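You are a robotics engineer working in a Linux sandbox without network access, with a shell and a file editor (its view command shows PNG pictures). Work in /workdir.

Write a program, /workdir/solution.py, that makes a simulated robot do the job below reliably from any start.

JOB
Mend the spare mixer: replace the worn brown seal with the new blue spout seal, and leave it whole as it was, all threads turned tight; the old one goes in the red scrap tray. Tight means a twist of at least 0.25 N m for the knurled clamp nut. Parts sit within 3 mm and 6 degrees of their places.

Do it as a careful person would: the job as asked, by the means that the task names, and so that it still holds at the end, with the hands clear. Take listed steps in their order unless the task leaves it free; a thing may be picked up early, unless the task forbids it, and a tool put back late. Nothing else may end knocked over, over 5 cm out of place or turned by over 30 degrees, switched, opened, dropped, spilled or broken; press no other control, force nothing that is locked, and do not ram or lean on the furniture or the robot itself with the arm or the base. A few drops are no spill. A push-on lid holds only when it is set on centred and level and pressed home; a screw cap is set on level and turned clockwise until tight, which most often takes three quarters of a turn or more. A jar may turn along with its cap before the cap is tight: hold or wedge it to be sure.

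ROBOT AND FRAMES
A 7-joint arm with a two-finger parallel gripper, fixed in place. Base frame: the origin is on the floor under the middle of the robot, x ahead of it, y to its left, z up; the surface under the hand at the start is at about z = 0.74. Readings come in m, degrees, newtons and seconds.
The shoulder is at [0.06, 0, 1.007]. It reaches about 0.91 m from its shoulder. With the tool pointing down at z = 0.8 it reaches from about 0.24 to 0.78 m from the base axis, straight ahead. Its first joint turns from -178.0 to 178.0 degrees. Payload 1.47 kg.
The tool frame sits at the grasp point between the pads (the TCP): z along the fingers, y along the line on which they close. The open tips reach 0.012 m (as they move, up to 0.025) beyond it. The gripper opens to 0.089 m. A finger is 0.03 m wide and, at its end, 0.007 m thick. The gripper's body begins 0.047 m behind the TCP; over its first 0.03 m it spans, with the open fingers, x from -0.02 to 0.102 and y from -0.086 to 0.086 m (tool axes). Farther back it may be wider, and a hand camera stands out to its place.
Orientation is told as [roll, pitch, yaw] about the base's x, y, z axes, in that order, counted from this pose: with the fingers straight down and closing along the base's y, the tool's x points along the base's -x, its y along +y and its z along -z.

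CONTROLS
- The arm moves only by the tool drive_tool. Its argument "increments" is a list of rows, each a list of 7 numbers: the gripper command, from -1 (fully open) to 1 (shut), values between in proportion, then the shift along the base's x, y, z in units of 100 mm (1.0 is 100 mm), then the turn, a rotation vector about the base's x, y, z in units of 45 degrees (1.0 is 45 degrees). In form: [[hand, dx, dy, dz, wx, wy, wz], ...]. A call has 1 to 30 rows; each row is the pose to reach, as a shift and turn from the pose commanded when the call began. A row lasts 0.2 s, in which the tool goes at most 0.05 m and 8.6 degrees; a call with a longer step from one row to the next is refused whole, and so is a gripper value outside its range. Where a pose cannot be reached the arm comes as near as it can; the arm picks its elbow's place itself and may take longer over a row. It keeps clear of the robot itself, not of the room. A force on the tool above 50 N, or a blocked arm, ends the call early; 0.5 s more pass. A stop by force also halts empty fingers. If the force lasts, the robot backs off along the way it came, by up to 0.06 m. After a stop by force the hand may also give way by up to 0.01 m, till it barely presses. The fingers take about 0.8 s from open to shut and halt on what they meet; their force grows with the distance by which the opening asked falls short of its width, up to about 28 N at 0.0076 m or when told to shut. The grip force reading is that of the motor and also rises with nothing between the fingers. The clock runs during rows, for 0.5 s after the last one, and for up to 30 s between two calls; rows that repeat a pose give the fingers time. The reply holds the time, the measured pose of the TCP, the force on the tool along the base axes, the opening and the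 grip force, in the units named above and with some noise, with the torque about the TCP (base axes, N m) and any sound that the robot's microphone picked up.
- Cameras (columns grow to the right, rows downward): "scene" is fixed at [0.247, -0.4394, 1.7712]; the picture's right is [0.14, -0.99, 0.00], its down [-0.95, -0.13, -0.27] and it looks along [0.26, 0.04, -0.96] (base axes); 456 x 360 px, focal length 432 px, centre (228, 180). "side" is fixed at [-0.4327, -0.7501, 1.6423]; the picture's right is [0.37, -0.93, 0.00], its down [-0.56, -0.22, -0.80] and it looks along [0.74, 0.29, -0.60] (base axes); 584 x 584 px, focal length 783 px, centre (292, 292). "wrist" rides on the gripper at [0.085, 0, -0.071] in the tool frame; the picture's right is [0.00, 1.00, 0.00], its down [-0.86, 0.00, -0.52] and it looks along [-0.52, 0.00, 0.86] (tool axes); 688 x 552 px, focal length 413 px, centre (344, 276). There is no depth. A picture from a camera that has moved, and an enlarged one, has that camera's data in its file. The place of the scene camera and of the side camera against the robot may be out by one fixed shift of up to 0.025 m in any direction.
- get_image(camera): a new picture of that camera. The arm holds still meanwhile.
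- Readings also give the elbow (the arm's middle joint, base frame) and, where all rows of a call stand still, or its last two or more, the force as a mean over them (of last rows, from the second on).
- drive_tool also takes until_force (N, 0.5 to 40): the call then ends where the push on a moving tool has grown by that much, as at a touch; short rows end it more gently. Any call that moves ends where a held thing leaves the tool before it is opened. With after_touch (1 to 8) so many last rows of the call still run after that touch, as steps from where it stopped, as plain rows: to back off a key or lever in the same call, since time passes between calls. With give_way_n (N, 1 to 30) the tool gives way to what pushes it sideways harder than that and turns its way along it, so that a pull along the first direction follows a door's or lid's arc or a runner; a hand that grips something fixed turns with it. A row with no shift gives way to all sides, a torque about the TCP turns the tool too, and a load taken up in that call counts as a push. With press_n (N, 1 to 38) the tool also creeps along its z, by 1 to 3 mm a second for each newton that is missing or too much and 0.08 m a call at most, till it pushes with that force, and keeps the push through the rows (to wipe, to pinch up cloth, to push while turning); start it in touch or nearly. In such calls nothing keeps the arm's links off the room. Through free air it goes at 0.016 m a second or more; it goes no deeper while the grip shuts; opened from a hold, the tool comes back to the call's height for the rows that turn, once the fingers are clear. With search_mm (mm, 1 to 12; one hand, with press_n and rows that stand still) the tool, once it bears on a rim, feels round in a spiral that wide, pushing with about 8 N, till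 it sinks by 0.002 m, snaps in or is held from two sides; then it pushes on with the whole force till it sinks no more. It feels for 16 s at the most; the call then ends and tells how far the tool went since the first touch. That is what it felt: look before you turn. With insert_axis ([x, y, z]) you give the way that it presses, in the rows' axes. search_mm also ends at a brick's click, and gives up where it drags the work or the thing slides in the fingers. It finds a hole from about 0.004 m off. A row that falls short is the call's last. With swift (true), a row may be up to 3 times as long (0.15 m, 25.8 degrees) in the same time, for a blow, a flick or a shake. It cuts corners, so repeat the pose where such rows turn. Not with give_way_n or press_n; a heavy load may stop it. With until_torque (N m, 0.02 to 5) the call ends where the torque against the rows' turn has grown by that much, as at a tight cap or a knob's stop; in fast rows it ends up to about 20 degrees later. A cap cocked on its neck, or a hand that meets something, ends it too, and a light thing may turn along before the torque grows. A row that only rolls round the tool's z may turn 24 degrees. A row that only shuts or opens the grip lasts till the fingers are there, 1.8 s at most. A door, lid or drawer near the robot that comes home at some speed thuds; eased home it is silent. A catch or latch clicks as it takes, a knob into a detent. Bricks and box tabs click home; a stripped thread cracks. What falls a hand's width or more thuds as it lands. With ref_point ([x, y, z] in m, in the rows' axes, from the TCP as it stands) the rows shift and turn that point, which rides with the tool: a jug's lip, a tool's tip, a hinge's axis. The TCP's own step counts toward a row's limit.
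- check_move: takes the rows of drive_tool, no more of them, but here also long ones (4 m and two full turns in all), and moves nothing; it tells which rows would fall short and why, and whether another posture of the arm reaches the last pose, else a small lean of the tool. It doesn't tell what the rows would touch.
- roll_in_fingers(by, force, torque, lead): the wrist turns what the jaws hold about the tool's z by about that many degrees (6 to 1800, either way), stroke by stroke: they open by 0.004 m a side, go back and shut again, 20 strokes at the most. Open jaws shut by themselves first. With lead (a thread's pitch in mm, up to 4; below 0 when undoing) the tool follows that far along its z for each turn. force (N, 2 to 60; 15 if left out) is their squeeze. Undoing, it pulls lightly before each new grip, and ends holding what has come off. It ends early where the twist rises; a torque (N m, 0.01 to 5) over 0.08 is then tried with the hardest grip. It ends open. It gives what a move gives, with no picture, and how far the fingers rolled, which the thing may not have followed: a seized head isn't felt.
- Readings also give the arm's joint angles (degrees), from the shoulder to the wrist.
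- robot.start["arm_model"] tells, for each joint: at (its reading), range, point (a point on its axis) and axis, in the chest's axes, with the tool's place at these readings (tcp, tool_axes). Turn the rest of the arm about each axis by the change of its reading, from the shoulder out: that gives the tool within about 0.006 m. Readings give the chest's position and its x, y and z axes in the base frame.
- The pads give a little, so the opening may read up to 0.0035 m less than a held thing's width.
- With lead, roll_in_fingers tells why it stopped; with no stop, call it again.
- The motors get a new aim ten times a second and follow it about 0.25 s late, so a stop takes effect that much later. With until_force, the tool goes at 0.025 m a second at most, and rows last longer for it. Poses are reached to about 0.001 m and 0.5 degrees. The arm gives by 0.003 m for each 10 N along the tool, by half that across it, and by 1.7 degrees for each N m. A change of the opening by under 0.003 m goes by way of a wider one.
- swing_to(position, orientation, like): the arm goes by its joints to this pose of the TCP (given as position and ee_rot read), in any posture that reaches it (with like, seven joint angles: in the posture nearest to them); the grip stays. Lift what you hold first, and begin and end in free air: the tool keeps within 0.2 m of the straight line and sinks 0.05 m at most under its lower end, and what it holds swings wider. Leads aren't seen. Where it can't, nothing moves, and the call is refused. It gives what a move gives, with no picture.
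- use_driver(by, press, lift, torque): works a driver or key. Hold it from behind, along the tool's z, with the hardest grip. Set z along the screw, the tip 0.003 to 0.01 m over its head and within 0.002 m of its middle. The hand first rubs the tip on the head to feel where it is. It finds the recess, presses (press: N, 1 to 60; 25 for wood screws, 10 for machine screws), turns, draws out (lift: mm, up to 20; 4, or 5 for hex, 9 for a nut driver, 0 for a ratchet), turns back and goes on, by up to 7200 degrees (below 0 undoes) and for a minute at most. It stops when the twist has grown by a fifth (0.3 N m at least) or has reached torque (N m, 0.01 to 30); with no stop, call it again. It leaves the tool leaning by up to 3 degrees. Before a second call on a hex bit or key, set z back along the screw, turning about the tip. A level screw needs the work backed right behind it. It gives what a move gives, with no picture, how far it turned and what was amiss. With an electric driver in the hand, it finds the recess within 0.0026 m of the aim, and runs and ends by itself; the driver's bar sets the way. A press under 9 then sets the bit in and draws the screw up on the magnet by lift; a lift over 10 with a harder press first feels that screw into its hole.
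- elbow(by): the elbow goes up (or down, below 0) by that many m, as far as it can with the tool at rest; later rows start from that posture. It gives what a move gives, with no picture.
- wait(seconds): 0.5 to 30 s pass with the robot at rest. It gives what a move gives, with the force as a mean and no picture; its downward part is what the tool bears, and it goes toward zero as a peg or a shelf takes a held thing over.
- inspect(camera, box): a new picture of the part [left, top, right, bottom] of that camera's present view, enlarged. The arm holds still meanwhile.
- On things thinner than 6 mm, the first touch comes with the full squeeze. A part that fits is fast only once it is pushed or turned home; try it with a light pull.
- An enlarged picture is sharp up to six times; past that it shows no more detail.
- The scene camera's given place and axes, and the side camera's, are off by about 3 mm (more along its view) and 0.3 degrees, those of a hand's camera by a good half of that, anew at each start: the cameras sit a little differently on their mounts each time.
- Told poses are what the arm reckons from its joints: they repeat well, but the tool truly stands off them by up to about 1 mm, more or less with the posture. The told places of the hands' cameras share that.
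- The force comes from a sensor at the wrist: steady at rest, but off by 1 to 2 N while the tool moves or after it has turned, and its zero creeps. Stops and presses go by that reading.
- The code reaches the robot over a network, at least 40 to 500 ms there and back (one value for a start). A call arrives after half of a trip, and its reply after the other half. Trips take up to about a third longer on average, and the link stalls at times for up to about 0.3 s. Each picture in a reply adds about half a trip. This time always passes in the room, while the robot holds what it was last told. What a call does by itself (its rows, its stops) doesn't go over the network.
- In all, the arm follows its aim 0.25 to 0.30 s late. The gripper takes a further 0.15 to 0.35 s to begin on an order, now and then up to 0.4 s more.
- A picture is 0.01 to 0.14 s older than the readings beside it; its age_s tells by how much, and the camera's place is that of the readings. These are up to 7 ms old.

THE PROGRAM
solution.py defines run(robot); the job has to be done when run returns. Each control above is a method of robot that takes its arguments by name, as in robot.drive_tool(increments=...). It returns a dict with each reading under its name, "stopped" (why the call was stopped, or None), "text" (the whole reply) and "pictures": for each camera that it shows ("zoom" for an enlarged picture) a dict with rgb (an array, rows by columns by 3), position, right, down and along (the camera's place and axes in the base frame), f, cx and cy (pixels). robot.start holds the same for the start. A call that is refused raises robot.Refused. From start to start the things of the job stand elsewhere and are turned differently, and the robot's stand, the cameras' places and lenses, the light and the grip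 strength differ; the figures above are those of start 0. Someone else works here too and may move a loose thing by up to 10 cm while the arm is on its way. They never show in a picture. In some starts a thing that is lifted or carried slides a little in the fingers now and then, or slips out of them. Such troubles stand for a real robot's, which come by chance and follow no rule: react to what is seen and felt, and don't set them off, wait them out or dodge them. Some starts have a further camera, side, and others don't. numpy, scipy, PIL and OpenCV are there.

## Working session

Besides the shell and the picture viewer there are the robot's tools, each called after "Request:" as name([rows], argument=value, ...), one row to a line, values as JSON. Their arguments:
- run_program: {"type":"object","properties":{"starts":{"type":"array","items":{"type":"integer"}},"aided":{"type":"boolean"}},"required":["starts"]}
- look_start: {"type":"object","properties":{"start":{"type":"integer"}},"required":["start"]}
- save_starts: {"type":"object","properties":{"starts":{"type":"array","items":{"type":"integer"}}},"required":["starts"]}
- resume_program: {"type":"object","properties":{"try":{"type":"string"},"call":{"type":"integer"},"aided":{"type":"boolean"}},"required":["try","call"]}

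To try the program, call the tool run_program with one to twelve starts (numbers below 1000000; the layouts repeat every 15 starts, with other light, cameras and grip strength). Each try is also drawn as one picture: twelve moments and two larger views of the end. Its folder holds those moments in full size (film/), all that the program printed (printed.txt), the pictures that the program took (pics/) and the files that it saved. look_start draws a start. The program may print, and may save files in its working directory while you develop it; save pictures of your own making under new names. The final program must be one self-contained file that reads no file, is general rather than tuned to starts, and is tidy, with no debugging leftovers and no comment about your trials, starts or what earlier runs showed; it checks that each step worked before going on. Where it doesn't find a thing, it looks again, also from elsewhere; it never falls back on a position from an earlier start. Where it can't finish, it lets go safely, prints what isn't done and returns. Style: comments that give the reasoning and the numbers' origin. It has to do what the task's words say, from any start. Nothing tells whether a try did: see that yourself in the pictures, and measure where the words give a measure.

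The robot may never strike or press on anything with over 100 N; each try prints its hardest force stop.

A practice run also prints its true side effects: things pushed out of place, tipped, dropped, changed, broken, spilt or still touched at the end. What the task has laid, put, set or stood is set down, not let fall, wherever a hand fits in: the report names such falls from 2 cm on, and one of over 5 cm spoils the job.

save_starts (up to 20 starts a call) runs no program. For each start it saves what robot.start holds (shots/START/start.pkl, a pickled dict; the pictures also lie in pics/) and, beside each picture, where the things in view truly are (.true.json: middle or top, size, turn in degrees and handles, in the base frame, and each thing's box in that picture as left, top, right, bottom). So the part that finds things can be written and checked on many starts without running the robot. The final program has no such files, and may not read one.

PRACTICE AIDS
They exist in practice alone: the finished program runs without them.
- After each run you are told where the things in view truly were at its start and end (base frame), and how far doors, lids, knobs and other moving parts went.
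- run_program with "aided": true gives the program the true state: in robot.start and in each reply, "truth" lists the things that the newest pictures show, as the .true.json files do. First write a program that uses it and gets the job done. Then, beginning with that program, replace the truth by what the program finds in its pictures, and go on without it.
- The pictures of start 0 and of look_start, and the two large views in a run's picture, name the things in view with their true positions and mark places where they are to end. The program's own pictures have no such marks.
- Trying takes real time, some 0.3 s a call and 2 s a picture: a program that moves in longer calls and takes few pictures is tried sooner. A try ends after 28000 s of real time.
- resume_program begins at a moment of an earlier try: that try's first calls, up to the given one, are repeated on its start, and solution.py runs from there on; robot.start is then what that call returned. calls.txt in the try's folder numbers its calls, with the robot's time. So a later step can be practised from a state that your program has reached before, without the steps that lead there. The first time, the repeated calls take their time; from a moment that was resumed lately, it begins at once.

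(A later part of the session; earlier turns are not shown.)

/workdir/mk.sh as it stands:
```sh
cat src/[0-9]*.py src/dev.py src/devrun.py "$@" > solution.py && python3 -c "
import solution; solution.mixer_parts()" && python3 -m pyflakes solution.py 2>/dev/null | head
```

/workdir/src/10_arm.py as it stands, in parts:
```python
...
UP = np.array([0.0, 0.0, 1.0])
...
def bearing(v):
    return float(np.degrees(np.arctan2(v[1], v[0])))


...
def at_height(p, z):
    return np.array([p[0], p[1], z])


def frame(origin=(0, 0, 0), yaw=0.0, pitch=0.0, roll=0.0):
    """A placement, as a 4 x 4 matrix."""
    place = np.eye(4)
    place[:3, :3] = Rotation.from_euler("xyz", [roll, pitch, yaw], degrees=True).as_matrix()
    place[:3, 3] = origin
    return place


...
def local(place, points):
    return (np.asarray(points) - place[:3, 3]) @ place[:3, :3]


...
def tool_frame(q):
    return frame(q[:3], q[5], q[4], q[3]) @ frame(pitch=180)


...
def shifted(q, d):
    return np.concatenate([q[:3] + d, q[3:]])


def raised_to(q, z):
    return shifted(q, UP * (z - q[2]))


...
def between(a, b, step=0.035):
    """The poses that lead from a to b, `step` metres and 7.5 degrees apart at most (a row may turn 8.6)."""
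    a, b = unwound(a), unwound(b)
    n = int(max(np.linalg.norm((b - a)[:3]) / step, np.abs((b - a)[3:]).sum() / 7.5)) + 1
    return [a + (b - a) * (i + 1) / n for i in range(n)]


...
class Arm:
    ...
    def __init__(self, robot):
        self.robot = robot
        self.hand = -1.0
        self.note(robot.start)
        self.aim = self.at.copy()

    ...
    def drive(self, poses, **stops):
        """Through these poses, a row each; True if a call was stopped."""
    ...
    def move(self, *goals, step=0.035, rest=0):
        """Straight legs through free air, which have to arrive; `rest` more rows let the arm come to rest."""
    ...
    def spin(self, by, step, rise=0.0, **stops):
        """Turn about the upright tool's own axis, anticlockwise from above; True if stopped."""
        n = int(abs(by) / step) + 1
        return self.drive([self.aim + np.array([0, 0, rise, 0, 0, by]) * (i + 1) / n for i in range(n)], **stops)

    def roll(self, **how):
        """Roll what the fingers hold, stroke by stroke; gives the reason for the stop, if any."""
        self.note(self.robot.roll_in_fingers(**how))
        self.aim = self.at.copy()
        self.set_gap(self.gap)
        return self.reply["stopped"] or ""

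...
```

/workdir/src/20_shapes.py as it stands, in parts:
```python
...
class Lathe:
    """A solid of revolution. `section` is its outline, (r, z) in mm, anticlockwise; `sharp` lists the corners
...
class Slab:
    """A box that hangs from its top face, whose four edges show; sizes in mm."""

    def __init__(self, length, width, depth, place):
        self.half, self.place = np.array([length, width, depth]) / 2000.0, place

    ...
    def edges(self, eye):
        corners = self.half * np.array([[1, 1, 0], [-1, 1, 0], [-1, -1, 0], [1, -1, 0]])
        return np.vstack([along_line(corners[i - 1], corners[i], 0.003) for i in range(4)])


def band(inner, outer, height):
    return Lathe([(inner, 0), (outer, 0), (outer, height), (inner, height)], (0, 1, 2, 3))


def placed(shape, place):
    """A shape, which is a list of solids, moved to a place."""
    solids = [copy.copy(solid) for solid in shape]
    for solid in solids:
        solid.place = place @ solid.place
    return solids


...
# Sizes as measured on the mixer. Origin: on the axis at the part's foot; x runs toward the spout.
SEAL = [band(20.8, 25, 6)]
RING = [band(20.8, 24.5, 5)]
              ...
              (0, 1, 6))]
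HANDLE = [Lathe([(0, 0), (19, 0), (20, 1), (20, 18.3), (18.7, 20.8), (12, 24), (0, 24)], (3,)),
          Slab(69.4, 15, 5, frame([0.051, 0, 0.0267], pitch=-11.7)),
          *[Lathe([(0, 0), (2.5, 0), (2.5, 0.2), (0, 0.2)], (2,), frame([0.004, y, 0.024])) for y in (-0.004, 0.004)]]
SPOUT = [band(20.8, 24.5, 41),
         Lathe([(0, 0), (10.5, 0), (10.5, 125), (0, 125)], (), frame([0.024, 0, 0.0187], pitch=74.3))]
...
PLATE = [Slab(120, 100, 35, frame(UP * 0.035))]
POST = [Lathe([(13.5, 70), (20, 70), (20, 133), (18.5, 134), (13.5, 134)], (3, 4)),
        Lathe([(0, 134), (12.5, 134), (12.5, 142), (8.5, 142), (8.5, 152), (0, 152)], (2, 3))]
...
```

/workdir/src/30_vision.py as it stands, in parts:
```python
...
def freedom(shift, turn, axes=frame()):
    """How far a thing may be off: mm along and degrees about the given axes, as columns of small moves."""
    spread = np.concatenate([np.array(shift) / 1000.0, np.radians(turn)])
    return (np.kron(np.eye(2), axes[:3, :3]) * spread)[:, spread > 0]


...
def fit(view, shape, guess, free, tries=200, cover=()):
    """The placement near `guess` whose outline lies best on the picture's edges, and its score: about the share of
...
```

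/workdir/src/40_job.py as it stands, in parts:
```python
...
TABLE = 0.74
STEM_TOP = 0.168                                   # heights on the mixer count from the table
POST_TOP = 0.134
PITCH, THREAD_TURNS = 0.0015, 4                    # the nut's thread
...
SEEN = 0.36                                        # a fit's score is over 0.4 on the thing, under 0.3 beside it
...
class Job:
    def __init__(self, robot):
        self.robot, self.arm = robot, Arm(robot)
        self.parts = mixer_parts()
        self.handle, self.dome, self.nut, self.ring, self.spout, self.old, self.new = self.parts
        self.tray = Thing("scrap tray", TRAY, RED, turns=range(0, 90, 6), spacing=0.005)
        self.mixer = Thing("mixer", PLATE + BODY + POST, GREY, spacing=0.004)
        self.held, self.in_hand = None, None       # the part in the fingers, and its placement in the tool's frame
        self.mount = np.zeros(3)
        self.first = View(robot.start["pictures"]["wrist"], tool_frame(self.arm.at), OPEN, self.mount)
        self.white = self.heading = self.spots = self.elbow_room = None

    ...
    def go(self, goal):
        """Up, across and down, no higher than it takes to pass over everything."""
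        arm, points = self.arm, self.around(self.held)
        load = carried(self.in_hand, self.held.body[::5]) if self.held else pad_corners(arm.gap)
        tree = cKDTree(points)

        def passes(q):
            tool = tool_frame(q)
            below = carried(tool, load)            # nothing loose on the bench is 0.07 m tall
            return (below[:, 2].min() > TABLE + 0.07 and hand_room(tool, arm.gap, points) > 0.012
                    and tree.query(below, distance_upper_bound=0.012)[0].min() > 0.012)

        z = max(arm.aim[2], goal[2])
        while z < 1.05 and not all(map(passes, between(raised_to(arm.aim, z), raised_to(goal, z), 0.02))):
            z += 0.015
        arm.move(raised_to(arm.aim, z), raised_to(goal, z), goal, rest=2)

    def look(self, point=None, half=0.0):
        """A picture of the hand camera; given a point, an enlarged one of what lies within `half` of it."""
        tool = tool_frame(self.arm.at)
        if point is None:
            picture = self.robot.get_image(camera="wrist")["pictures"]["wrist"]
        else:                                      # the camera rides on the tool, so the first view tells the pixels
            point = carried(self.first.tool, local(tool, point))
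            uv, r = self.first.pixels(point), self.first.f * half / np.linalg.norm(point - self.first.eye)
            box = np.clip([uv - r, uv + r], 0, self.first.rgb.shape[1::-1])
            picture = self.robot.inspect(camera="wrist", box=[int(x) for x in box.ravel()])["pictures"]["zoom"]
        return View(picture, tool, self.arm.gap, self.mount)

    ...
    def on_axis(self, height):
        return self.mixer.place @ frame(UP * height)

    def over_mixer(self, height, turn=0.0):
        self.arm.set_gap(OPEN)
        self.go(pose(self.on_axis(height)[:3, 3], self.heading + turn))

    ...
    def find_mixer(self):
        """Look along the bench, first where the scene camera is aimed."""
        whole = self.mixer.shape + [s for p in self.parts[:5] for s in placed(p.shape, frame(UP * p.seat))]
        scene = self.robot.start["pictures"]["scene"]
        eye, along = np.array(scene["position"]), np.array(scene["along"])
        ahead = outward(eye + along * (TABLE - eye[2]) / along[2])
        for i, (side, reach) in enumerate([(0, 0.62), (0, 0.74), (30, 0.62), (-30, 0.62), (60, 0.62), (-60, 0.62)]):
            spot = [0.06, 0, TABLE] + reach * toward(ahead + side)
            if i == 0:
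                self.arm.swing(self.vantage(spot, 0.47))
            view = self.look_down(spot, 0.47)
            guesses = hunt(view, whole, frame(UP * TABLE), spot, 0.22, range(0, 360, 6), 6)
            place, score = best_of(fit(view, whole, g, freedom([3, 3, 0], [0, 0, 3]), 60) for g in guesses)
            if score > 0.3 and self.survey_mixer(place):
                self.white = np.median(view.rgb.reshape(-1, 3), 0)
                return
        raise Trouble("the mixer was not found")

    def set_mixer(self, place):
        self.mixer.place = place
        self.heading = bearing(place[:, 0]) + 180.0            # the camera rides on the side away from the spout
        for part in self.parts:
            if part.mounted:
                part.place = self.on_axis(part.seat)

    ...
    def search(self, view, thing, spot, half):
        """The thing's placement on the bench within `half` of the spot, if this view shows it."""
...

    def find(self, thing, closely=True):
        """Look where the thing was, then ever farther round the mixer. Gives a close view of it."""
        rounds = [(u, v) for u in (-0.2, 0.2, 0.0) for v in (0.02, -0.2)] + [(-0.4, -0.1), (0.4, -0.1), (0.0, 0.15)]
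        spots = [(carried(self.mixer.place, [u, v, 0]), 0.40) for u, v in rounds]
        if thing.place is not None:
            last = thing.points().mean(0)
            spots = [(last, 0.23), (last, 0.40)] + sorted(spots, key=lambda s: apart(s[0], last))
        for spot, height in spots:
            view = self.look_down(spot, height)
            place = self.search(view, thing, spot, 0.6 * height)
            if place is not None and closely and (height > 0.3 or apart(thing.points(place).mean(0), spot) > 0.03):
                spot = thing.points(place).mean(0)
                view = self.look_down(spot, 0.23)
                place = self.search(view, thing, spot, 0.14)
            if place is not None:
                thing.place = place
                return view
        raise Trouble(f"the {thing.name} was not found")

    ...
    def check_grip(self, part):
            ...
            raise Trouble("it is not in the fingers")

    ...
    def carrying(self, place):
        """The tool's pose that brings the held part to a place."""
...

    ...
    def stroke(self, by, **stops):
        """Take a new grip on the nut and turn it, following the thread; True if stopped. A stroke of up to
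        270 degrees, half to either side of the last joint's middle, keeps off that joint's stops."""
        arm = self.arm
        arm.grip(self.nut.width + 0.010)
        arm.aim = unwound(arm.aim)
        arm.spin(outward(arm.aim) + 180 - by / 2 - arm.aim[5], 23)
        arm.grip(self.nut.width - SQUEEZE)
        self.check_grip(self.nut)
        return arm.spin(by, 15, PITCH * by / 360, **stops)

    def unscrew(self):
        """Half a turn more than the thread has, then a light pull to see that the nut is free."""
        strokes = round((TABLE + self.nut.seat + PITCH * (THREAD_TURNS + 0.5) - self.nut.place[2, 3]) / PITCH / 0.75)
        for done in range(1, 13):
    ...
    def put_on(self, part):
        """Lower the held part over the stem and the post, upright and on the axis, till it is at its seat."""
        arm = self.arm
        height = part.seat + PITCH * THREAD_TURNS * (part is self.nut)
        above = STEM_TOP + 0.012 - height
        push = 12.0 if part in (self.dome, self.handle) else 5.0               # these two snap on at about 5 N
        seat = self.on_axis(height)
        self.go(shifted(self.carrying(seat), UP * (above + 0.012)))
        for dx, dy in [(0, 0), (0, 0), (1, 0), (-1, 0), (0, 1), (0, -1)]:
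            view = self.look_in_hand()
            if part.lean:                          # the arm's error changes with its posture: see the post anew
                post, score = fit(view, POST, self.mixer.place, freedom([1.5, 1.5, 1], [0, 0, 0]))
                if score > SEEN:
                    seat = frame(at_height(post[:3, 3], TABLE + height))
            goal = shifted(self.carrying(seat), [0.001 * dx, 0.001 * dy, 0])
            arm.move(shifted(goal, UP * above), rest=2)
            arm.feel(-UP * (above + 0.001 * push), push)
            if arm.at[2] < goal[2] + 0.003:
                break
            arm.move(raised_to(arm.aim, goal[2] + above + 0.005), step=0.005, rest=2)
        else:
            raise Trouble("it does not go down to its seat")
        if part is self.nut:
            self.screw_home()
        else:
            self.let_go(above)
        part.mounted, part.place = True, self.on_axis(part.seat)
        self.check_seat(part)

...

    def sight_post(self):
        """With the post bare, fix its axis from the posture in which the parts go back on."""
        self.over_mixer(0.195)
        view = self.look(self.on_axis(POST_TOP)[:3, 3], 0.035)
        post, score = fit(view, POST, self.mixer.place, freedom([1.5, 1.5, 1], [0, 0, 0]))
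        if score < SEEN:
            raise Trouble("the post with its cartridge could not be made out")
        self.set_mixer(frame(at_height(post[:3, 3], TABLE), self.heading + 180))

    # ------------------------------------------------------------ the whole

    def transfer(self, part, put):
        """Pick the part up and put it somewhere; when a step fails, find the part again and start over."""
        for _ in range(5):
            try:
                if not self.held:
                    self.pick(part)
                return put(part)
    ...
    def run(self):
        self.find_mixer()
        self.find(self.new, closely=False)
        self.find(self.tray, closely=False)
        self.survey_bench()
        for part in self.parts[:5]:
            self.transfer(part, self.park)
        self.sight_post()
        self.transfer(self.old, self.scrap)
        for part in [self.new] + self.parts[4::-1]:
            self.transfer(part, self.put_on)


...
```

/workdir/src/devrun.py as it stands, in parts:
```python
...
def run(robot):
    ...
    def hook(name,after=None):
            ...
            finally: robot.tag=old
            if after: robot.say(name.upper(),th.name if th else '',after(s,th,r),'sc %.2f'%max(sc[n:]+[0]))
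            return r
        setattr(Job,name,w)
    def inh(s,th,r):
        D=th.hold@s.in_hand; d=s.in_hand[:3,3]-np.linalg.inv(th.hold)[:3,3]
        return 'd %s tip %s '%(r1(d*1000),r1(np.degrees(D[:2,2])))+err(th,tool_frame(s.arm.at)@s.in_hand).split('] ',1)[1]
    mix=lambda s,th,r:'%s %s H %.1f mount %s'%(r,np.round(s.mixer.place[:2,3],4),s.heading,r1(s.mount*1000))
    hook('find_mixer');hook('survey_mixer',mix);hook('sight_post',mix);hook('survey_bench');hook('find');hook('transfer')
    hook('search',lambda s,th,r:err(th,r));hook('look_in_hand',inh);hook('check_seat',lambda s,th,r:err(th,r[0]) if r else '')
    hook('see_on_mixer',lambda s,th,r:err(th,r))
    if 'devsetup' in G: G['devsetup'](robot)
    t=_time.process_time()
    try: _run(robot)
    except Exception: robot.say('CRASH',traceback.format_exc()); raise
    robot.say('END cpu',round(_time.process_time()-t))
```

```bash
cd /workdir && cat > ed.py <<'E'
def sub(f,*pairs):
    s=open(f).read()
    for a,b in zip(pairs[::2],pairs[1::2]):
        assert s.count(a)==1,(s.count(a),a)
        s=s.replace(a,b)
    open(f,'w').write(s)
def span(f,a,b,new):
    s=open(f).read(); assert s.count(a)==1,(s.count(a),a); i=s.index(a); j=s.index(b,i+len(a)) if b else len(s)
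    open(f,'w').write(s[:i]+new+s[j:])
A,S,V,J='src/10_arm.py','src/20_shapes.py','src/30_vision.py','src/40_job.py'
E
python3 - <<'E'
from ed import *
span(S,'def band(','def placed','''def band(outer, height):
    """A ring that fits over the post; its bore is chamfered."""
    return Lathe([(21.5, 0), (outer, 0), (outer, height), (21.5, height), (20.6, height - 1), (20.6, 1)], (2, 3))


''')
span(S,'SEAL = [','HANDLE =','''SEAL = [band(25, 6)]
RING = [band(24.45, 5)]
NUT = [Lathe([(20.5, 0), (23.05, 0), (23.85, 0.8), (24, 22.5), (23, 23.5), (9.7, 23.5), (9.2, 23), (9.2, 12),
              (20.5, 12)], (4, 5))]
DOME = [Lathe([(25, 0), (27.5, 0), (27.5, 16.5), (25.5, 21), (18, 23.8), (10.5, 24.3), (10.5, 17.8), (25, 17.8)], (5,))]
''')
sub(S,'band(20.8, 24.5, 41)','band(24.45, 40.8)')
span(S,'POST = [',None,'''POST = [Lathe([(14, 70), (20, 70), (20, 132.2), (19.35, 132.9), (18.35, 134), (14, 134)], (3, 4, 5))]
BODY = [Lathe([(0, 35), (24.5, 35), (24.5, 70), (0, 70)])]
CARTRIDGE = [Lathe([(0, 120), (12.5, 120), (12.5, 141.6), (8.5, 141.6), (8.5, 151), (7.5, 152), (0, 152)], (2, 3, 5)),
             Slab(9, 9, 16, frame(UP * 0.168), 0.0006)]
''')
sub(S,'''    def __init__(self, length, width, depth, place):
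        self.half, self.place = np.array([length, width, depth]) / 2000.0, place''','''    def __init__(self, length, width, depth, place, spacing=0.003):
        self.half, self.place, self.spacing = np.array([length, width, depth]) / 2000.0, place, spacing''','corners[i], 0.003)','corners[i], self.spacing)')
sub(J,'PLATE + BODY + POST,','PLATE + BODY + POST + CARTRIDGE,')
span(J,'        z = max(arm.aim[2], goal[2])\n','    def look(','''        for z in np.arange(min(arm.aim[2], goal[2], 1.0), 1.04, 0.015):
            a, b = (raised_to(q, max(q[2], z)) for q in (arm.aim, goal))
            if all(map(passes, between(a, b, 0.02))):
                break
        arm.move(a, b, goal, rest=2)

''')
sub(J,'''                self.white = np.median(view.rgb.reshape(-1, 3), 0)
''','''                self.white = np.median(view.rgb.reshape(-1, 3), 0)
                for thing in (self.new, self.tray):
                    thing.place = self.search(view, thing, place[:3, 3], 0.33)
''','''        self.find(self.new, closely=False)
        self.find(self.tray, closely=False)
''','''        for thing in (self.new, self.tray):        # nothing is taken apart unless these two are there
            if thing.place is None:
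                self.find(thing)
''','def find(self, thing, closely=True)','def find(self, thing)',' and closely and ',' and ')
span(J,'            if part.lean:                          # the arm','            goal = shifted(self.carrying(seat), [','''            if part.lean:                          # the arm's error changes with its posture: see the post anew
                seat = self.post_in(view) @ frame(UP * height)
''')
sub(J,'if arm.at[2] < goal[2] + 0.003:','if arm.at[2] < goal[2] + (0.005 if part.lean else 0.003):         # a seal is held 3 mm up the pads',
'''        seat = self.on_axis(height)
''','''        seat = self.stem @ frame(UP * height) if part is self.handle else self.on_axis(height)
''')
span(J,'    def sight_post(self):','    # ------------------------------------------------------------ the whole','''    def post_in(self, view):
        """The mixer's placement by the top of its post."""
        post, score = fit(view, POST, self.mixer.place, freedom([1.5, 1.5, 1], [0, 0, 0]),
                          cover=placed(CARTRIDGE, self.mixer.place))
        return frame(at_height(post[:3, 3], TABLE), self.heading + 180) if score > SEEN else self.mixer.place

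    def sight_post(self):
        """With the post bare, fix its axis from the posture in which the parts go back on."""
        self.over_mixer(0.195)
        self.set_mixer(self.post_in(self.look(self.on_axis(POST_TOP)[:3, 3], 0.035)))

    def sight_stem(self):
        """The cartridge has play in the post and turns a little with the nut: see where its square stem ended."""
        self.over_mixer(0.195)
        view = self.look(self.on_axis(STEM_TOP - 0.008)[:3, 3], 0.025)
        stem, score = fit(view, CARTRIDGE[1:], self.mixer.place, freedom([0.7, 0.7, 0], [0, 0, 3]))
        self.stem = stem if score > SEEN else self.mixer.place

''')
sub(J,'''        for part in [self.new] + self.parts[4::-1]:
            self.transfer(part, self.put_on)
''','''        for part in (self.new, self.spout, self.ring, self.nut):
            self.transfer(part, self.put_on)
        self.sight_stem()
        for part in (self.dome, self.handle):
            self.transfer(part, self.put_on)
''','''        self.check_grip(self.nut)
        return arm.spin(by, 15, PITCH * by / 360, **stops)
''','''        self.check_grip(self.nut)
        arm.ease()
        stopped = arm.spin(by, 15, PITCH * by / 360, **stops)
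        arm.ease()
        return stopped
''','self.white = self.heading =','self.white = self.heading = self.stem =')
sub(A,'''    def roll(self''','''    def ease(self):
        """Gripping something fixed, move the aim toward its middle; the arm gives by 0.15 mm for each newton."""
        across = tool_frame(self.aim)[:3, 1]
        self.drive([shifted(self.aim, 0.6 * across * (((self.at - self.aim)[:3] + 0.00015 * self.force) @ across))])

    def roll(self''')
sub('src/devrun.py',"hook('survey_bench')","hook('sight_stem',lambda s,th,r:'%s yaw %.1f true %s'%(r1(local(s.mixer.place,s.stem[:3,3])*1000),bearing(s.stem[:,0])+90,robot.T.get('mixer cartridge',{}).get('yaw')));hook('survey_bench')")
E
sh mk.sh
```

```text
(no output)
```

Request:
run_program(starts=[0,1,3,4,6,7,8,10], aided=true)

```text
start 0: the program ran to its end; ended at 599 s after 251 calls; force stops 0; side effects: none; picture: runs/020_start0/film.png
truly, at the start (base frame, m): blue spout seal middle [0.691, -0.237, 0.759], turned -161.0 degrees; swivel spout middle [0.474, -0.474, 0.847], turned -45.0 degrees; slide ring middle [0.523, -0.425, 0.86], turned -45.0 degrees; knurled clamp nut middle [0.523, -0.424, 0.874], turned -45.0 degrees; dome cover middle [0.523, -0.424, 0.88], turned -45.0 degrees; mixer handle middle [0.5, -0.448, 0.911], turned -45.0 degrees; worn brown seal middle [0.523, -0.424, 0.813], turned -45.0 degrees; mixer scrap top [0.403, -0.679, 0.744], turned -135.0 degrees
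truly, at the end (base frame, m): blue spout seal middle [0.523, -0.424, 0.813], turned 176.0 degrees; swivel spout middle [0.473, -0.473, 0.847], turned -47.0 degrees; slide ring middle [0.524, -0.424, 0.86], turned -45.0 degrees; mixer cartridge middle [0.523, -0.424, 0.876], turned -45.0 degrees; knurled clamp nut middle [0.523, -0.424, 0.874], turned -30.0 degrees; dome cover middle [0.523, -0.424, 0.88], turned -45.0 degrees; mixer handle middle [0.5, -0.448, 0.911], turned -45.0 degrees; worn brown seal middle [0.402, -0.679, 0.747], turned -65.0 degrees; mixer scrap top [0.404, -0.679, 0.744], turned -135.0 degrees; mixer parts board middle [0.763, -0.299, 0.762], turned -161.0 degrees; red scrap tray middle [0.404, -0.679, 0.751], turned -135.0 degrees; mixer leaflet middle [0.792, -0.677, 0.873], turned -129.0 degrees

start 1: the program ran to its end; ended at 260 s after 110 calls; force stops 0; side effects: none; picture: runs/020_start1/film.png
truly, at the start (base frame, m): blue spout seal middle [0.154, 0.779, 0.759], turned -16.0 degrees; swivel spout middle [0.297, 0.58, 0.847], turned 45.0 degrees; slide ring middle [0.248, 0.629, 0.86], turned 45.0 degrees; dome cover middle [0.247, 0.629, 0.88], turned 45.0 degrees; mixer handle middle [0.271, 0.606, 0.911], turned 45.0 degrees; worn brown seal middle [0.248, 0.629, 0.813], turned 45.0 degrees; mixer scrap top [0.502, 0.509, 0.744], turned -45.0 degrees; filter housing middle [0.559, 0.325, 0.805], turned -45.0 degrees
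truly, at the end (base frame, m): blue spout seal middle [0.154, 0.779, 0.759], turned -16.0 degrees; swivel spout middle [-0.063, 0.498, 0.75], turned -82.0 degrees; slide ring middle [0.127, 0.445, 0.742], turned 56.0 degrees; mixer cartridge middle [0.248, 0.629, 0.876], turned 45.0 degrees; knurled clamp nut middle [0.295, 0.458, 0.751], turned 146.0 degrees; dome cover middle [0.076, 0.62, 0.752], turned 45.0 degrees; mixer handle middle [0.18, 0.517, 0.757], turned 46.0 degrees; worn brown seal middle [0.247, 0.629, 0.813], turned 45.0 degrees; mixer scrap top [0.502, 0.509, 0.744], turned -45.0 degrees; mixer parts board middle [0.13, 0.871, 0.762], turned -16.0 degrees
slide ring: it slipped out of the fingers
spout: it is not in the fingers
not done: it slipped out of the fingers

start 3: the program ran to its end; ended at 670 s after 275 calls; force stops 0; side effects: none; picture: runs/020_start3/film.png
truly, at the start (base frame, m): blue spout seal middle [0.345, 0.595, 0.759], turned -11.0 degrees; swivel spout middle [0.509, 0.438, 0.847], turned 45.0 degrees; slide ring middle [0.46, 0.488, 0.86], turned 45.0 degrees; knurled clamp nut middle [0.46, 0.488, 0.874], turned 45.0 degrees; dome cover middle [0.46, 0.488, 0.88], turned 45.0 degrees; mixer handle middle [0.483, 0.465, 0.911], turned 45.0 degrees; worn brown seal middle [0.46, 0.488, 0.813], turned 45.0 degrees; mixer scrap top [0.714, 0.368, 0.744], turned -45.0 degrees
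truly, at the end (base frame, m): blue spout seal middle [0.46, 0.488, 0.813], turned 5.0 degrees; swivel spout middle [0.509, 0.439, 0.847], turned 45.0 degrees; slide ring middle [0.46, 0.489, 0.86], turned 44.0 degrees; mixer cartridge middle [0.46, 0.488, 0.876], turned 45.0 degrees; knurled clamp nut middle [0.46, 0.488, 0.874], turned 59.0 degrees; dome cover middle [0.46, 0.488, 0.88], turned 33.0 degrees; mixer handle middle [0.483, 0.465, 0.911], turned 46.0 degrees; worn brown seal middle [0.715, 0.367, 0.747], turned 23.0 degrees; mixer scrap top [0.714, 0.368, 0.744], turned -45.0 degrees; mixer parts board middle [0.315, 0.685, 0.762], turned -11.0 degrees; mixer leaflet middle [0.7, 0.71, 0.873], turned -42.0 degrees; red scrap tray middle [0.714, 0.368, 0.751], turned -45.0 degrees

start 4: the program ran to its end; ended at 659 s after 255 calls; force stops 0; side effects: none; picture: runs/020_start4/film.png
truly, at the start (base frame, m): blue spout seal middle [0.176, 0.66, 0.759], turned -12.0 degrees; swivel spout middle [0.368, 0.509, 0.847], turned 45.0 degrees; slide ring middle [0.319, 0.558, 0.86], turned 45.0 degrees; dome cover middle [0.318, 0.559, 0.88], turned 45.0 degrees; mixer handle middle [0.342, 0.535, 0.911], turned 45.0 degrees; worn brown seal middle [0.318, 0.559, 0.813], turned 45.0 degrees; mixer scrap top [0.573, 0.438, 0.744], turned -45.0 degrees
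truly, at the end (base frame, m): blue spout seal middle [0.318, 0.559, 0.813], turned -14.0 degrees; swivel spout middle [0.367, 0.509, 0.847], turned 44.0 degrees; slide ring middle [0.318, 0.559, 0.86], turned 44.0 degrees; mixer cartridge middle [0.318, 0.559, 0.876], turned 45.0 degrees; knurled clamp nut middle [0.318, 0.559, 0.874], turned 15.0 degrees; dome cover middle [0.318, 0.559, 0.88], turned 45.0 degrees; mixer handle middle [0.342, 0.536, 0.911], turned 47.0 degrees; worn brown seal middle [0.573, 0.439, 0.747], turned 21.0 degrees; mixer scrap top [0.573, 0.439, 0.744], turned -45.0 degrees; mixer parts board middle [0.146, 0.75, 0.762], turned -12.0 degrees; red scrap tray middle [0.573, 0.439, 0.751], turned -45.0 degrees; mixer leaflet middle [0.623, 0.73, 0.873], turned -30.0 degrees

start 6: the program ran to its end; ended at 678 s after 275 calls; force stops 0; side effects: none; picture: runs/020_start6/film.png
truly, at the start (base frame, m): blue spout seal middle [0.604, 0.617, 0.759], turned -88.0 degrees; swivel spout middle [0.57, 0.35, 0.847], turned 0.0 degrees; slide ring middle [0.57, 0.42, 0.86], turned 0.0 degrees; knurled clamp nut middle [0.57, 0.42, 0.874], turned 0.0 degrees; dome cover middle [0.57, 0.42, 0.88], turned 0.0 degrees; mixer handle middle [0.57, 0.387, 0.911], turned 0.0 degrees; worn brown seal middle [0.57, 0.42, 0.813], turned 0.0 degrees; mixer scrap top [0.609, 0.275, 0.744], turned -140.0 degrees
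truly, at the end (base frame, m): blue spout seal middle [0.57, 0.42, 0.813], turned -58.0 degrees; swivel spout middle [0.569, 0.35, 0.847], turned -1.0 degrees; slide ring middle [0.57, 0.421, 0.86], turned -11.0 degrees; mixer cartridge middle [0.57, 0.42, 0.876], turned 0.0 degrees; knurled clamp nut middle [0.57, 0.42, 0.874], turned 91.0 degrees; dome cover middle [0.57, 0.42, 0.88], turned -7.0 degrees; mixer handle middle [0.57, 0.387, 0.911], turned 0.0 degrees; worn brown seal middle [0.61, 0.275, 0.747], turned -10.0 degrees; mixer scrap top [0.61, 0.276, 0.744], turned -140.0 degrees; red scrap tray middle [0.61, 0.276, 0.751], turned -140.0 degrees; mixer parts board middle [0.684, 0.668, 0.762], turned -88.0 degrees; mixer leaflet middle [0.949, 0.382, 0.873], turned -84.0 degrees

start 7: the program ran to its end; ended at 655 s after 282 calls; force stops 0; side effects: none; picture: runs/020_start7/film.png
truly, at the start (base frame, m): blue spout seal middle [0.218, 0.591, 0.759], turned -13.0 degrees; swivel spout middle [0.439, 0.509, 0.847], turned 45.0 degrees; slide ring middle [0.389, 0.558, 0.86], turned 45.0 degrees; dome cover middle [0.389, 0.559, 0.88], turned 45.0 degrees; mixer handle middle [0.412, 0.535, 0.911], turned 45.0 degrees; worn brown seal middle [0.389, 0.559, 0.813], turned 45.0 degrees; mixer scrap top [0.518, 0.463, 0.744], turned 74.0 degrees
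truly, at the end (base frame, m): blue spout seal middle [0.389, 0.558, 0.813], turned -28.0 degrees; swivel spout middle [0.438, 0.508, 0.847], turned 44.0 degrees; slide ring middle [0.389, 0.559, 0.86], turned 44.0 degrees; mixer cartridge middle [0.389, 0.559, 0.876], turned 45.0 degrees; knurled clamp nut middle [0.389, 0.559, 0.874], turned -179.0 degrees; dome cover middle [0.389, 0.559, 0.88], turned 38.0 degrees; mixer handle middle [0.413, 0.536, 0.911], turned 46.0 degrees; worn brown seal middle [0.519, 0.464, 0.747], turned 32.0 degrees; mixer scrap top [0.519, 0.464, 0.744], turned 74.0 degrees; red scrap tray middle [0.519, 0.464, 0.751], turned 74.0 degrees; mixer parts board middle [0.189, 0.681, 0.762], turned -13.0 degrees; mixer leaflet middle [0.567, 0.838, 0.873], turned -27.0 degrees

start 8: the program ran to its end; ended at 593 s after 225 calls; force stops 0; side effects: mixer spout is still touched; picture: runs/020_start8/film.png
truly, at the start (base frame, m): blue spout seal middle [0.703, -0.092, 0.759], turned -109.0 degrees; swivel spout middle [0.58, -0.297, 0.847], turned -45.0 degrees; slide ring middle [0.629, -0.248, 0.86], turned -45.0 degrees; knurled clamp nut middle [0.629, -0.248, 0.874], turned -45.0 degrees; dome cover middle [0.629, -0.248, 0.88], turned -45.0 degrees; mixer handle middle [0.606, -0.271, 0.911], turned -45.0 degrees; worn brown seal middle [0.629, -0.248, 0.813], turned -45.0 degrees; mixer scrap top [0.509, -0.502, 0.744], turned -135.0 degrees
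truly, at the end (base frame, m): blue spout seal middle [0.629, -0.248, 0.813], turned -125.0 degrees; swivel spout middle [0.572, -0.293, 0.952], turned -47.0 degrees; slide ring middle [0.446, -0.123, 0.742], turned -55.0 degrees; mixer cartridge middle [0.629, -0.248, 0.876], turned -45.0 degrees; knurled clamp nut middle [0.588, -0.068, 0.751], turned 55.0 degrees; dome cover middle [0.456, -0.29, 0.752], turned -45.0 degrees; mixer handle middle [0.517, -0.179, 0.757], turned -44.0 degrees; worn brown seal middle [0.509, -0.501, 0.747], turned -63.0 degrees; mixer scrap top [0.51, -0.503, 0.744], turned -135.0 degrees; red scrap tray middle [0.51, -0.503, 0.751], turned -135.0 degrees; mixer leaflet middle [0.826, -0.5, 0.873], turned -139.0 degrees; mixer parts board middle [0.796, -0.074, 0.762], turned -109.0 degrees; filter housing middle [0.325, -0.559, 0.805], turned -135.0 degrees; filter housing middle [0.389, -0.622, 0.805], turned -135.0 degrees
spout: it slipped out of the fingers
spout: it does not go down to its seat
spout: it does not go down to its seat
spout: a pose was out of reach
spout: a pose was out of reach
not done: the spout could not be moved

start 10: the program ran to its end; ended at 684 s after 294 calls; force stops 0; side effects: none; picture: runs/020_start10/film.png
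truly, at the start (base frame, m): blue spout seal middle [0.578, 0.425, 0.759], turned -114.0 degrees; swivel spout middle [0.62, 0.1, 0.847], turned 0.0 degrees; slide ring middle [0.62, 0.17, 0.86], turned 0.0 degrees; dome cover middle [0.62, 0.17, 0.88], turned 0.0 degrees; mixer handle middle [0.62, 0.137, 0.911], turned 0.0 degrees; worn brown seal middle [0.62, 0.17, 0.813], turned 0.0 degrees; mixer scrap top [0.696, 0.026, 0.744], turned -81.0 degrees
truly, at the end (base frame, m): blue spout seal middle [0.62, 0.17, 0.813], turned -139.0 degrees; swivel spout middle [0.62, 0.1, 0.847], turned 0.0 degrees; slide ring middle [0.62, 0.171, 0.86], turned 10.0 degrees; mixer cartridge middle [0.62, 0.17, 0.876], turned 0.0 degrees; knurled clamp nut middle [0.62, 0.17, 0.874], turned -11.0 degrees; dome cover middle [0.62, 0.17, 0.88], turned -2.0 degrees; mixer handle middle [0.62, 0.137, 0.911], turned -1.0 degrees; worn brown seal middle [0.696, 0.026, 0.747], turned -14.0 degrees; mixer scrap top [0.697, 0.026, 0.744], turned -81.0 degrees; red scrap tray middle [0.697, 0.026, 0.751], turned -81.0 degrees; mixer parts board middle [0.672, 0.436, 0.762], turned -114.0 degrees; mixer leaflet middle [0.978, 0.263, 0.873], turned -85.0 degrees
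slide ring: it is not in the fingers
handle: it slipped out of the fingers
```

```bash
cd /workdir && ls && wc -l src/* && cat src/10_arm.py
```

```text
a.txt
base.py
ed.py
inh.sh
mk.sh
mont.py
pics
runs
shots
solution.py
src
start0
summ.py
t_bare.py
t_hand.py
t_lever.py
t_mix.py
t_tab.py
t_tune.py
u.py
v.py
  202 src/10_arm.py
  112 src/20_shapes.py
  159 src/30_vision.py
  528 src/40_job.py
   57 src/collect.py
   69 src/collect2.py
   35 src/dev.py
   43 src/devrun.py
   13 src/t1.py
 1218 total
import copy

import cv2
import numpy as np
from scipy import ndimage
from scipy.spatial import cKDTree
from scipy.spatial.transform import Rotation

UP = np.array([0.0, 0.0, 1.0])
OPEN = 0.089                                       # the gripper's widest opening


class Trouble(Exception):
    """A step did not work; the text says how."""


# ---------------------------------------------------------------- geometry

def wrap(degrees):
    return (degrees + 180.0) % 360.0 - 180.0


def bearing(v):
    return float(np.degrees(np.arctan2(v[1], v[0])))


def toward(degrees):
    return np.array([np.cos(np.radians(degrees)), np.sin(np.radians(degrees)), 0.0])


def outward(p):
    """Bearing of a point from the shoulder."""
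    return bearing([p[0] - 0.06, p[1]])


def stretch(p):
    """Level distance of points from the shoulder."""
    return np.hypot(p[..., 0] - 0.06, p[..., 1])


def apart(p, q):
    """Level distance between points."""
    return np.hypot(p[..., 0] - q[0], p[..., 1] - q[1])


def at_height(p, z):
    return np.array([p[0], p[1], z])


def frame(origin=(0, 0, 0), yaw=0.0, pitch=0.0, roll=0.0):
    """A placement, as a 4 x 4 matrix."""
    place = np.eye(4)
    place[:3, :3] = Rotation.from_euler("xyz", [roll, pitch, yaw], degrees=True).as_matrix()
    place[:3, 3] = origin
    return place


def carried(place, points):
    return np.asarray(points) @ place[:3, :3].T + place[:3, 3]


def local(place, points):
    return (np.asarray(points) - place[:3, 3]) @ place[:3, :3]


def tilt(place):
    return float(np.degrees(np.arccos(np.clip(place[2, 2], -1, 1))))


def pose(p, heading, lean=0.0, roll=0.0):
    """A tool pose, [x, y, z, roll, pitch, yaw]: the camera lies toward `heading`, and the fingers lean that way."""
    return np.array([p[0], p[1], p[2], roll, lean, heading + 180.0])


def turn_of(q):
    return Rotation.from_euler("xyz", q[3:], degrees=True)


def tool_frame(q):
    return frame(q[:3], q[5], q[4], q[3]) @ frame(pitch=180)


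def pose_of(tool):
    turn = Rotation.from_matrix((tool @ frame(pitch=180))[:3, :3])
    return np.concatenate([tool[:3, 3], turn.as_euler("xyz", degrees=True)])


def shifted(q, d):
    return np.concatenate([q[:3] + d, q[3:]])


def raised_to(q, z):
    return shifted(q, UP * (z - q[2]))


def unwound(q):
    """The last joint is mid-range with the camera outward; yaws counted from there never cross its stop."""
    middle = outward(q) + 180.0
    return np.array([*q[:5], middle + wrap(q[5] - middle)])


def between(a, b, step=0.035):
    """The poses that lead from a to b, `step` metres and 7.5 degrees apart at most (a row may turn 8.6)."""
    a, b = unwound(a), unwound(b)
    n = int(max(np.linalg.norm((b - a)[:3]) / step, np.abs((b - a)[3:]).sum() / 7.5)) + 1
    return [a + (b - a) * (i + 1) / n for i in range(n)]


def tip(gap):
    """How far the fingertips reach beyond the TCP at this opening (the linkage swings them forward)."""
    return float(np.interp(gap, [0.0, 0.02, 0.04, 0.05, 0.06, 0.07, OPEN],
                           [0.025, 0.0253, 0.024, 0.0228, 0.021, 0.0187, 0.012]))


# ---------------------------------------------------------------- the arm

class Arm:
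    """Drives the tool and keeps track of the commanded pose, from which every row counts."""

    def __init__(self, robot):
        self.robot = robot
        self.hand = -1.0
        self.note(robot.start)
        self.aim = self.at.copy()

    def note(self, reply):
        self.reply = reply
        self.at = np.array([*reply["position"], *reply["ee_rot"]], float)
        self.force = np.array(reply.get("mean force", reply["force"]), float)
        self.gap = reply["finger_gap"]

    def rows(self, poses):
        back = turn_of(self.aim).inv()
        return np.array([[self.hand, *((q - self.aim)[:3] / 0.1), *((turn_of(q) * back).as_rotvec(degrees=True) / 45)]
                         for q in poses]).tolist()

    def drive(self, poses, **stops):
        """Through these poses, a row each; True if a call was stopped."""
        for i in range(0, len(poses), 30):
            start, batch = self.aim, poses[i:i + 30]
            self.note(self.robot.drive_tool(increments=self.rows(batch), **stops))
            self.aim = batch[-1].copy()
            if self.reply["stopped"]:
                way = (self.aim - start)[:3]
                if "row's line" in self.reply["text"] and way @ way > 0:
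                    self.aim[:3] = start[:3] + way * ((self.at - start)[:3] @ way) / (way @ way)
                else:
                    self.aim = self.at.copy()
                if "left the tool" in self.reply["text"]:
                    raise Trouble("it slipped out of the fingers")
                return True
        return False

    def move(self, *goals, step=0.035, rest=0):
        """Straight legs through free air, which have to arrive; `rest` more rows let the arm come to rest."""
        poses = [q for a, b in zip((self.aim, *goals), goals) for q in between(a, b, step)]
        if self.drive(poses + poses[-1:] * rest):
            raise Trouble(f"a move was stopped ({self.reply['stopped']})")
        if np.linalg.norm((self.at - goals[-1])[:3]) > 0.008:
            self.aim = self.at.copy()
            raise Trouble("a pose was out of reach")

    def reaches(self, *goals):
        poses = [q for a, b in zip((self.aim, *goals), goals) for q in between(a, b)[::-6][::-1]]
        return "would fall short" not in self.robot.check_move(increments=self.rows(poses))["text"]

    def feel(self, way, force):
        """Creep along `way` till the push has grown by `force`; True at a touch."""
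        return self.drive(between(self.aim, shifted(self.aim, way), 0.003), until_force=force)

    def spin(self, by, step, rise=0.0, **stops):
        """Turn about the upright tool's own axis, anticlockwise from above; True if stopped."""
        n = int(abs(by) / step) + 1
        return self.drive([self.aim + np.array([0, 0, rise, 0, 0, by]) * (i + 1) / n for i in range(n)], **stops)

    def ease(self):
        """Gripping something fixed, move the aim toward its middle; the arm gives by 0.15 mm for each newton."""
        across = tool_frame(self.aim)[:3, 1]
        self.drive([shifted(self.aim, 0.6 * across * (((self.at - self.aim)[:3] + 0.00015 * self.force) @ across))])

    def roll(self, **how):
        """Roll what the fingers hold, stroke by stroke; gives the reason for the stop, if any."""
        self.note(self.robot.roll_in_fingers(**how))
        self.aim = self.at.copy()
        self.set_gap(self.gap)
        return self.reply["stopped"] or ""

    def set_gap(self, gap):
        """The opening for the rows to come."""
        self.hand = float(np.clip(1.0 - 2.0 * gap / OPEN, -1.0, 1.0))

    def grip(self, gap):
        self.set_gap(gap)
        self.drive([self.aim] * 3)

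    def swing(self, goal):
        """Go by the joints into the plain posture: elbow up, in the vertical plane through the goal."""
        side = outward(goal)
        like = [side, 20.0, 0.0, 90.0, 0.0, 70.0 - goal[4], wrap(side + 180.0 - goal[5])]
        self.note(self.robot.swing_to(position=goal[:3].tolist(), orientation=wrap(goal[3:]).tolist(),
                                      like=[float(x) for x in like]))
        self.aim = goal.copy()
```

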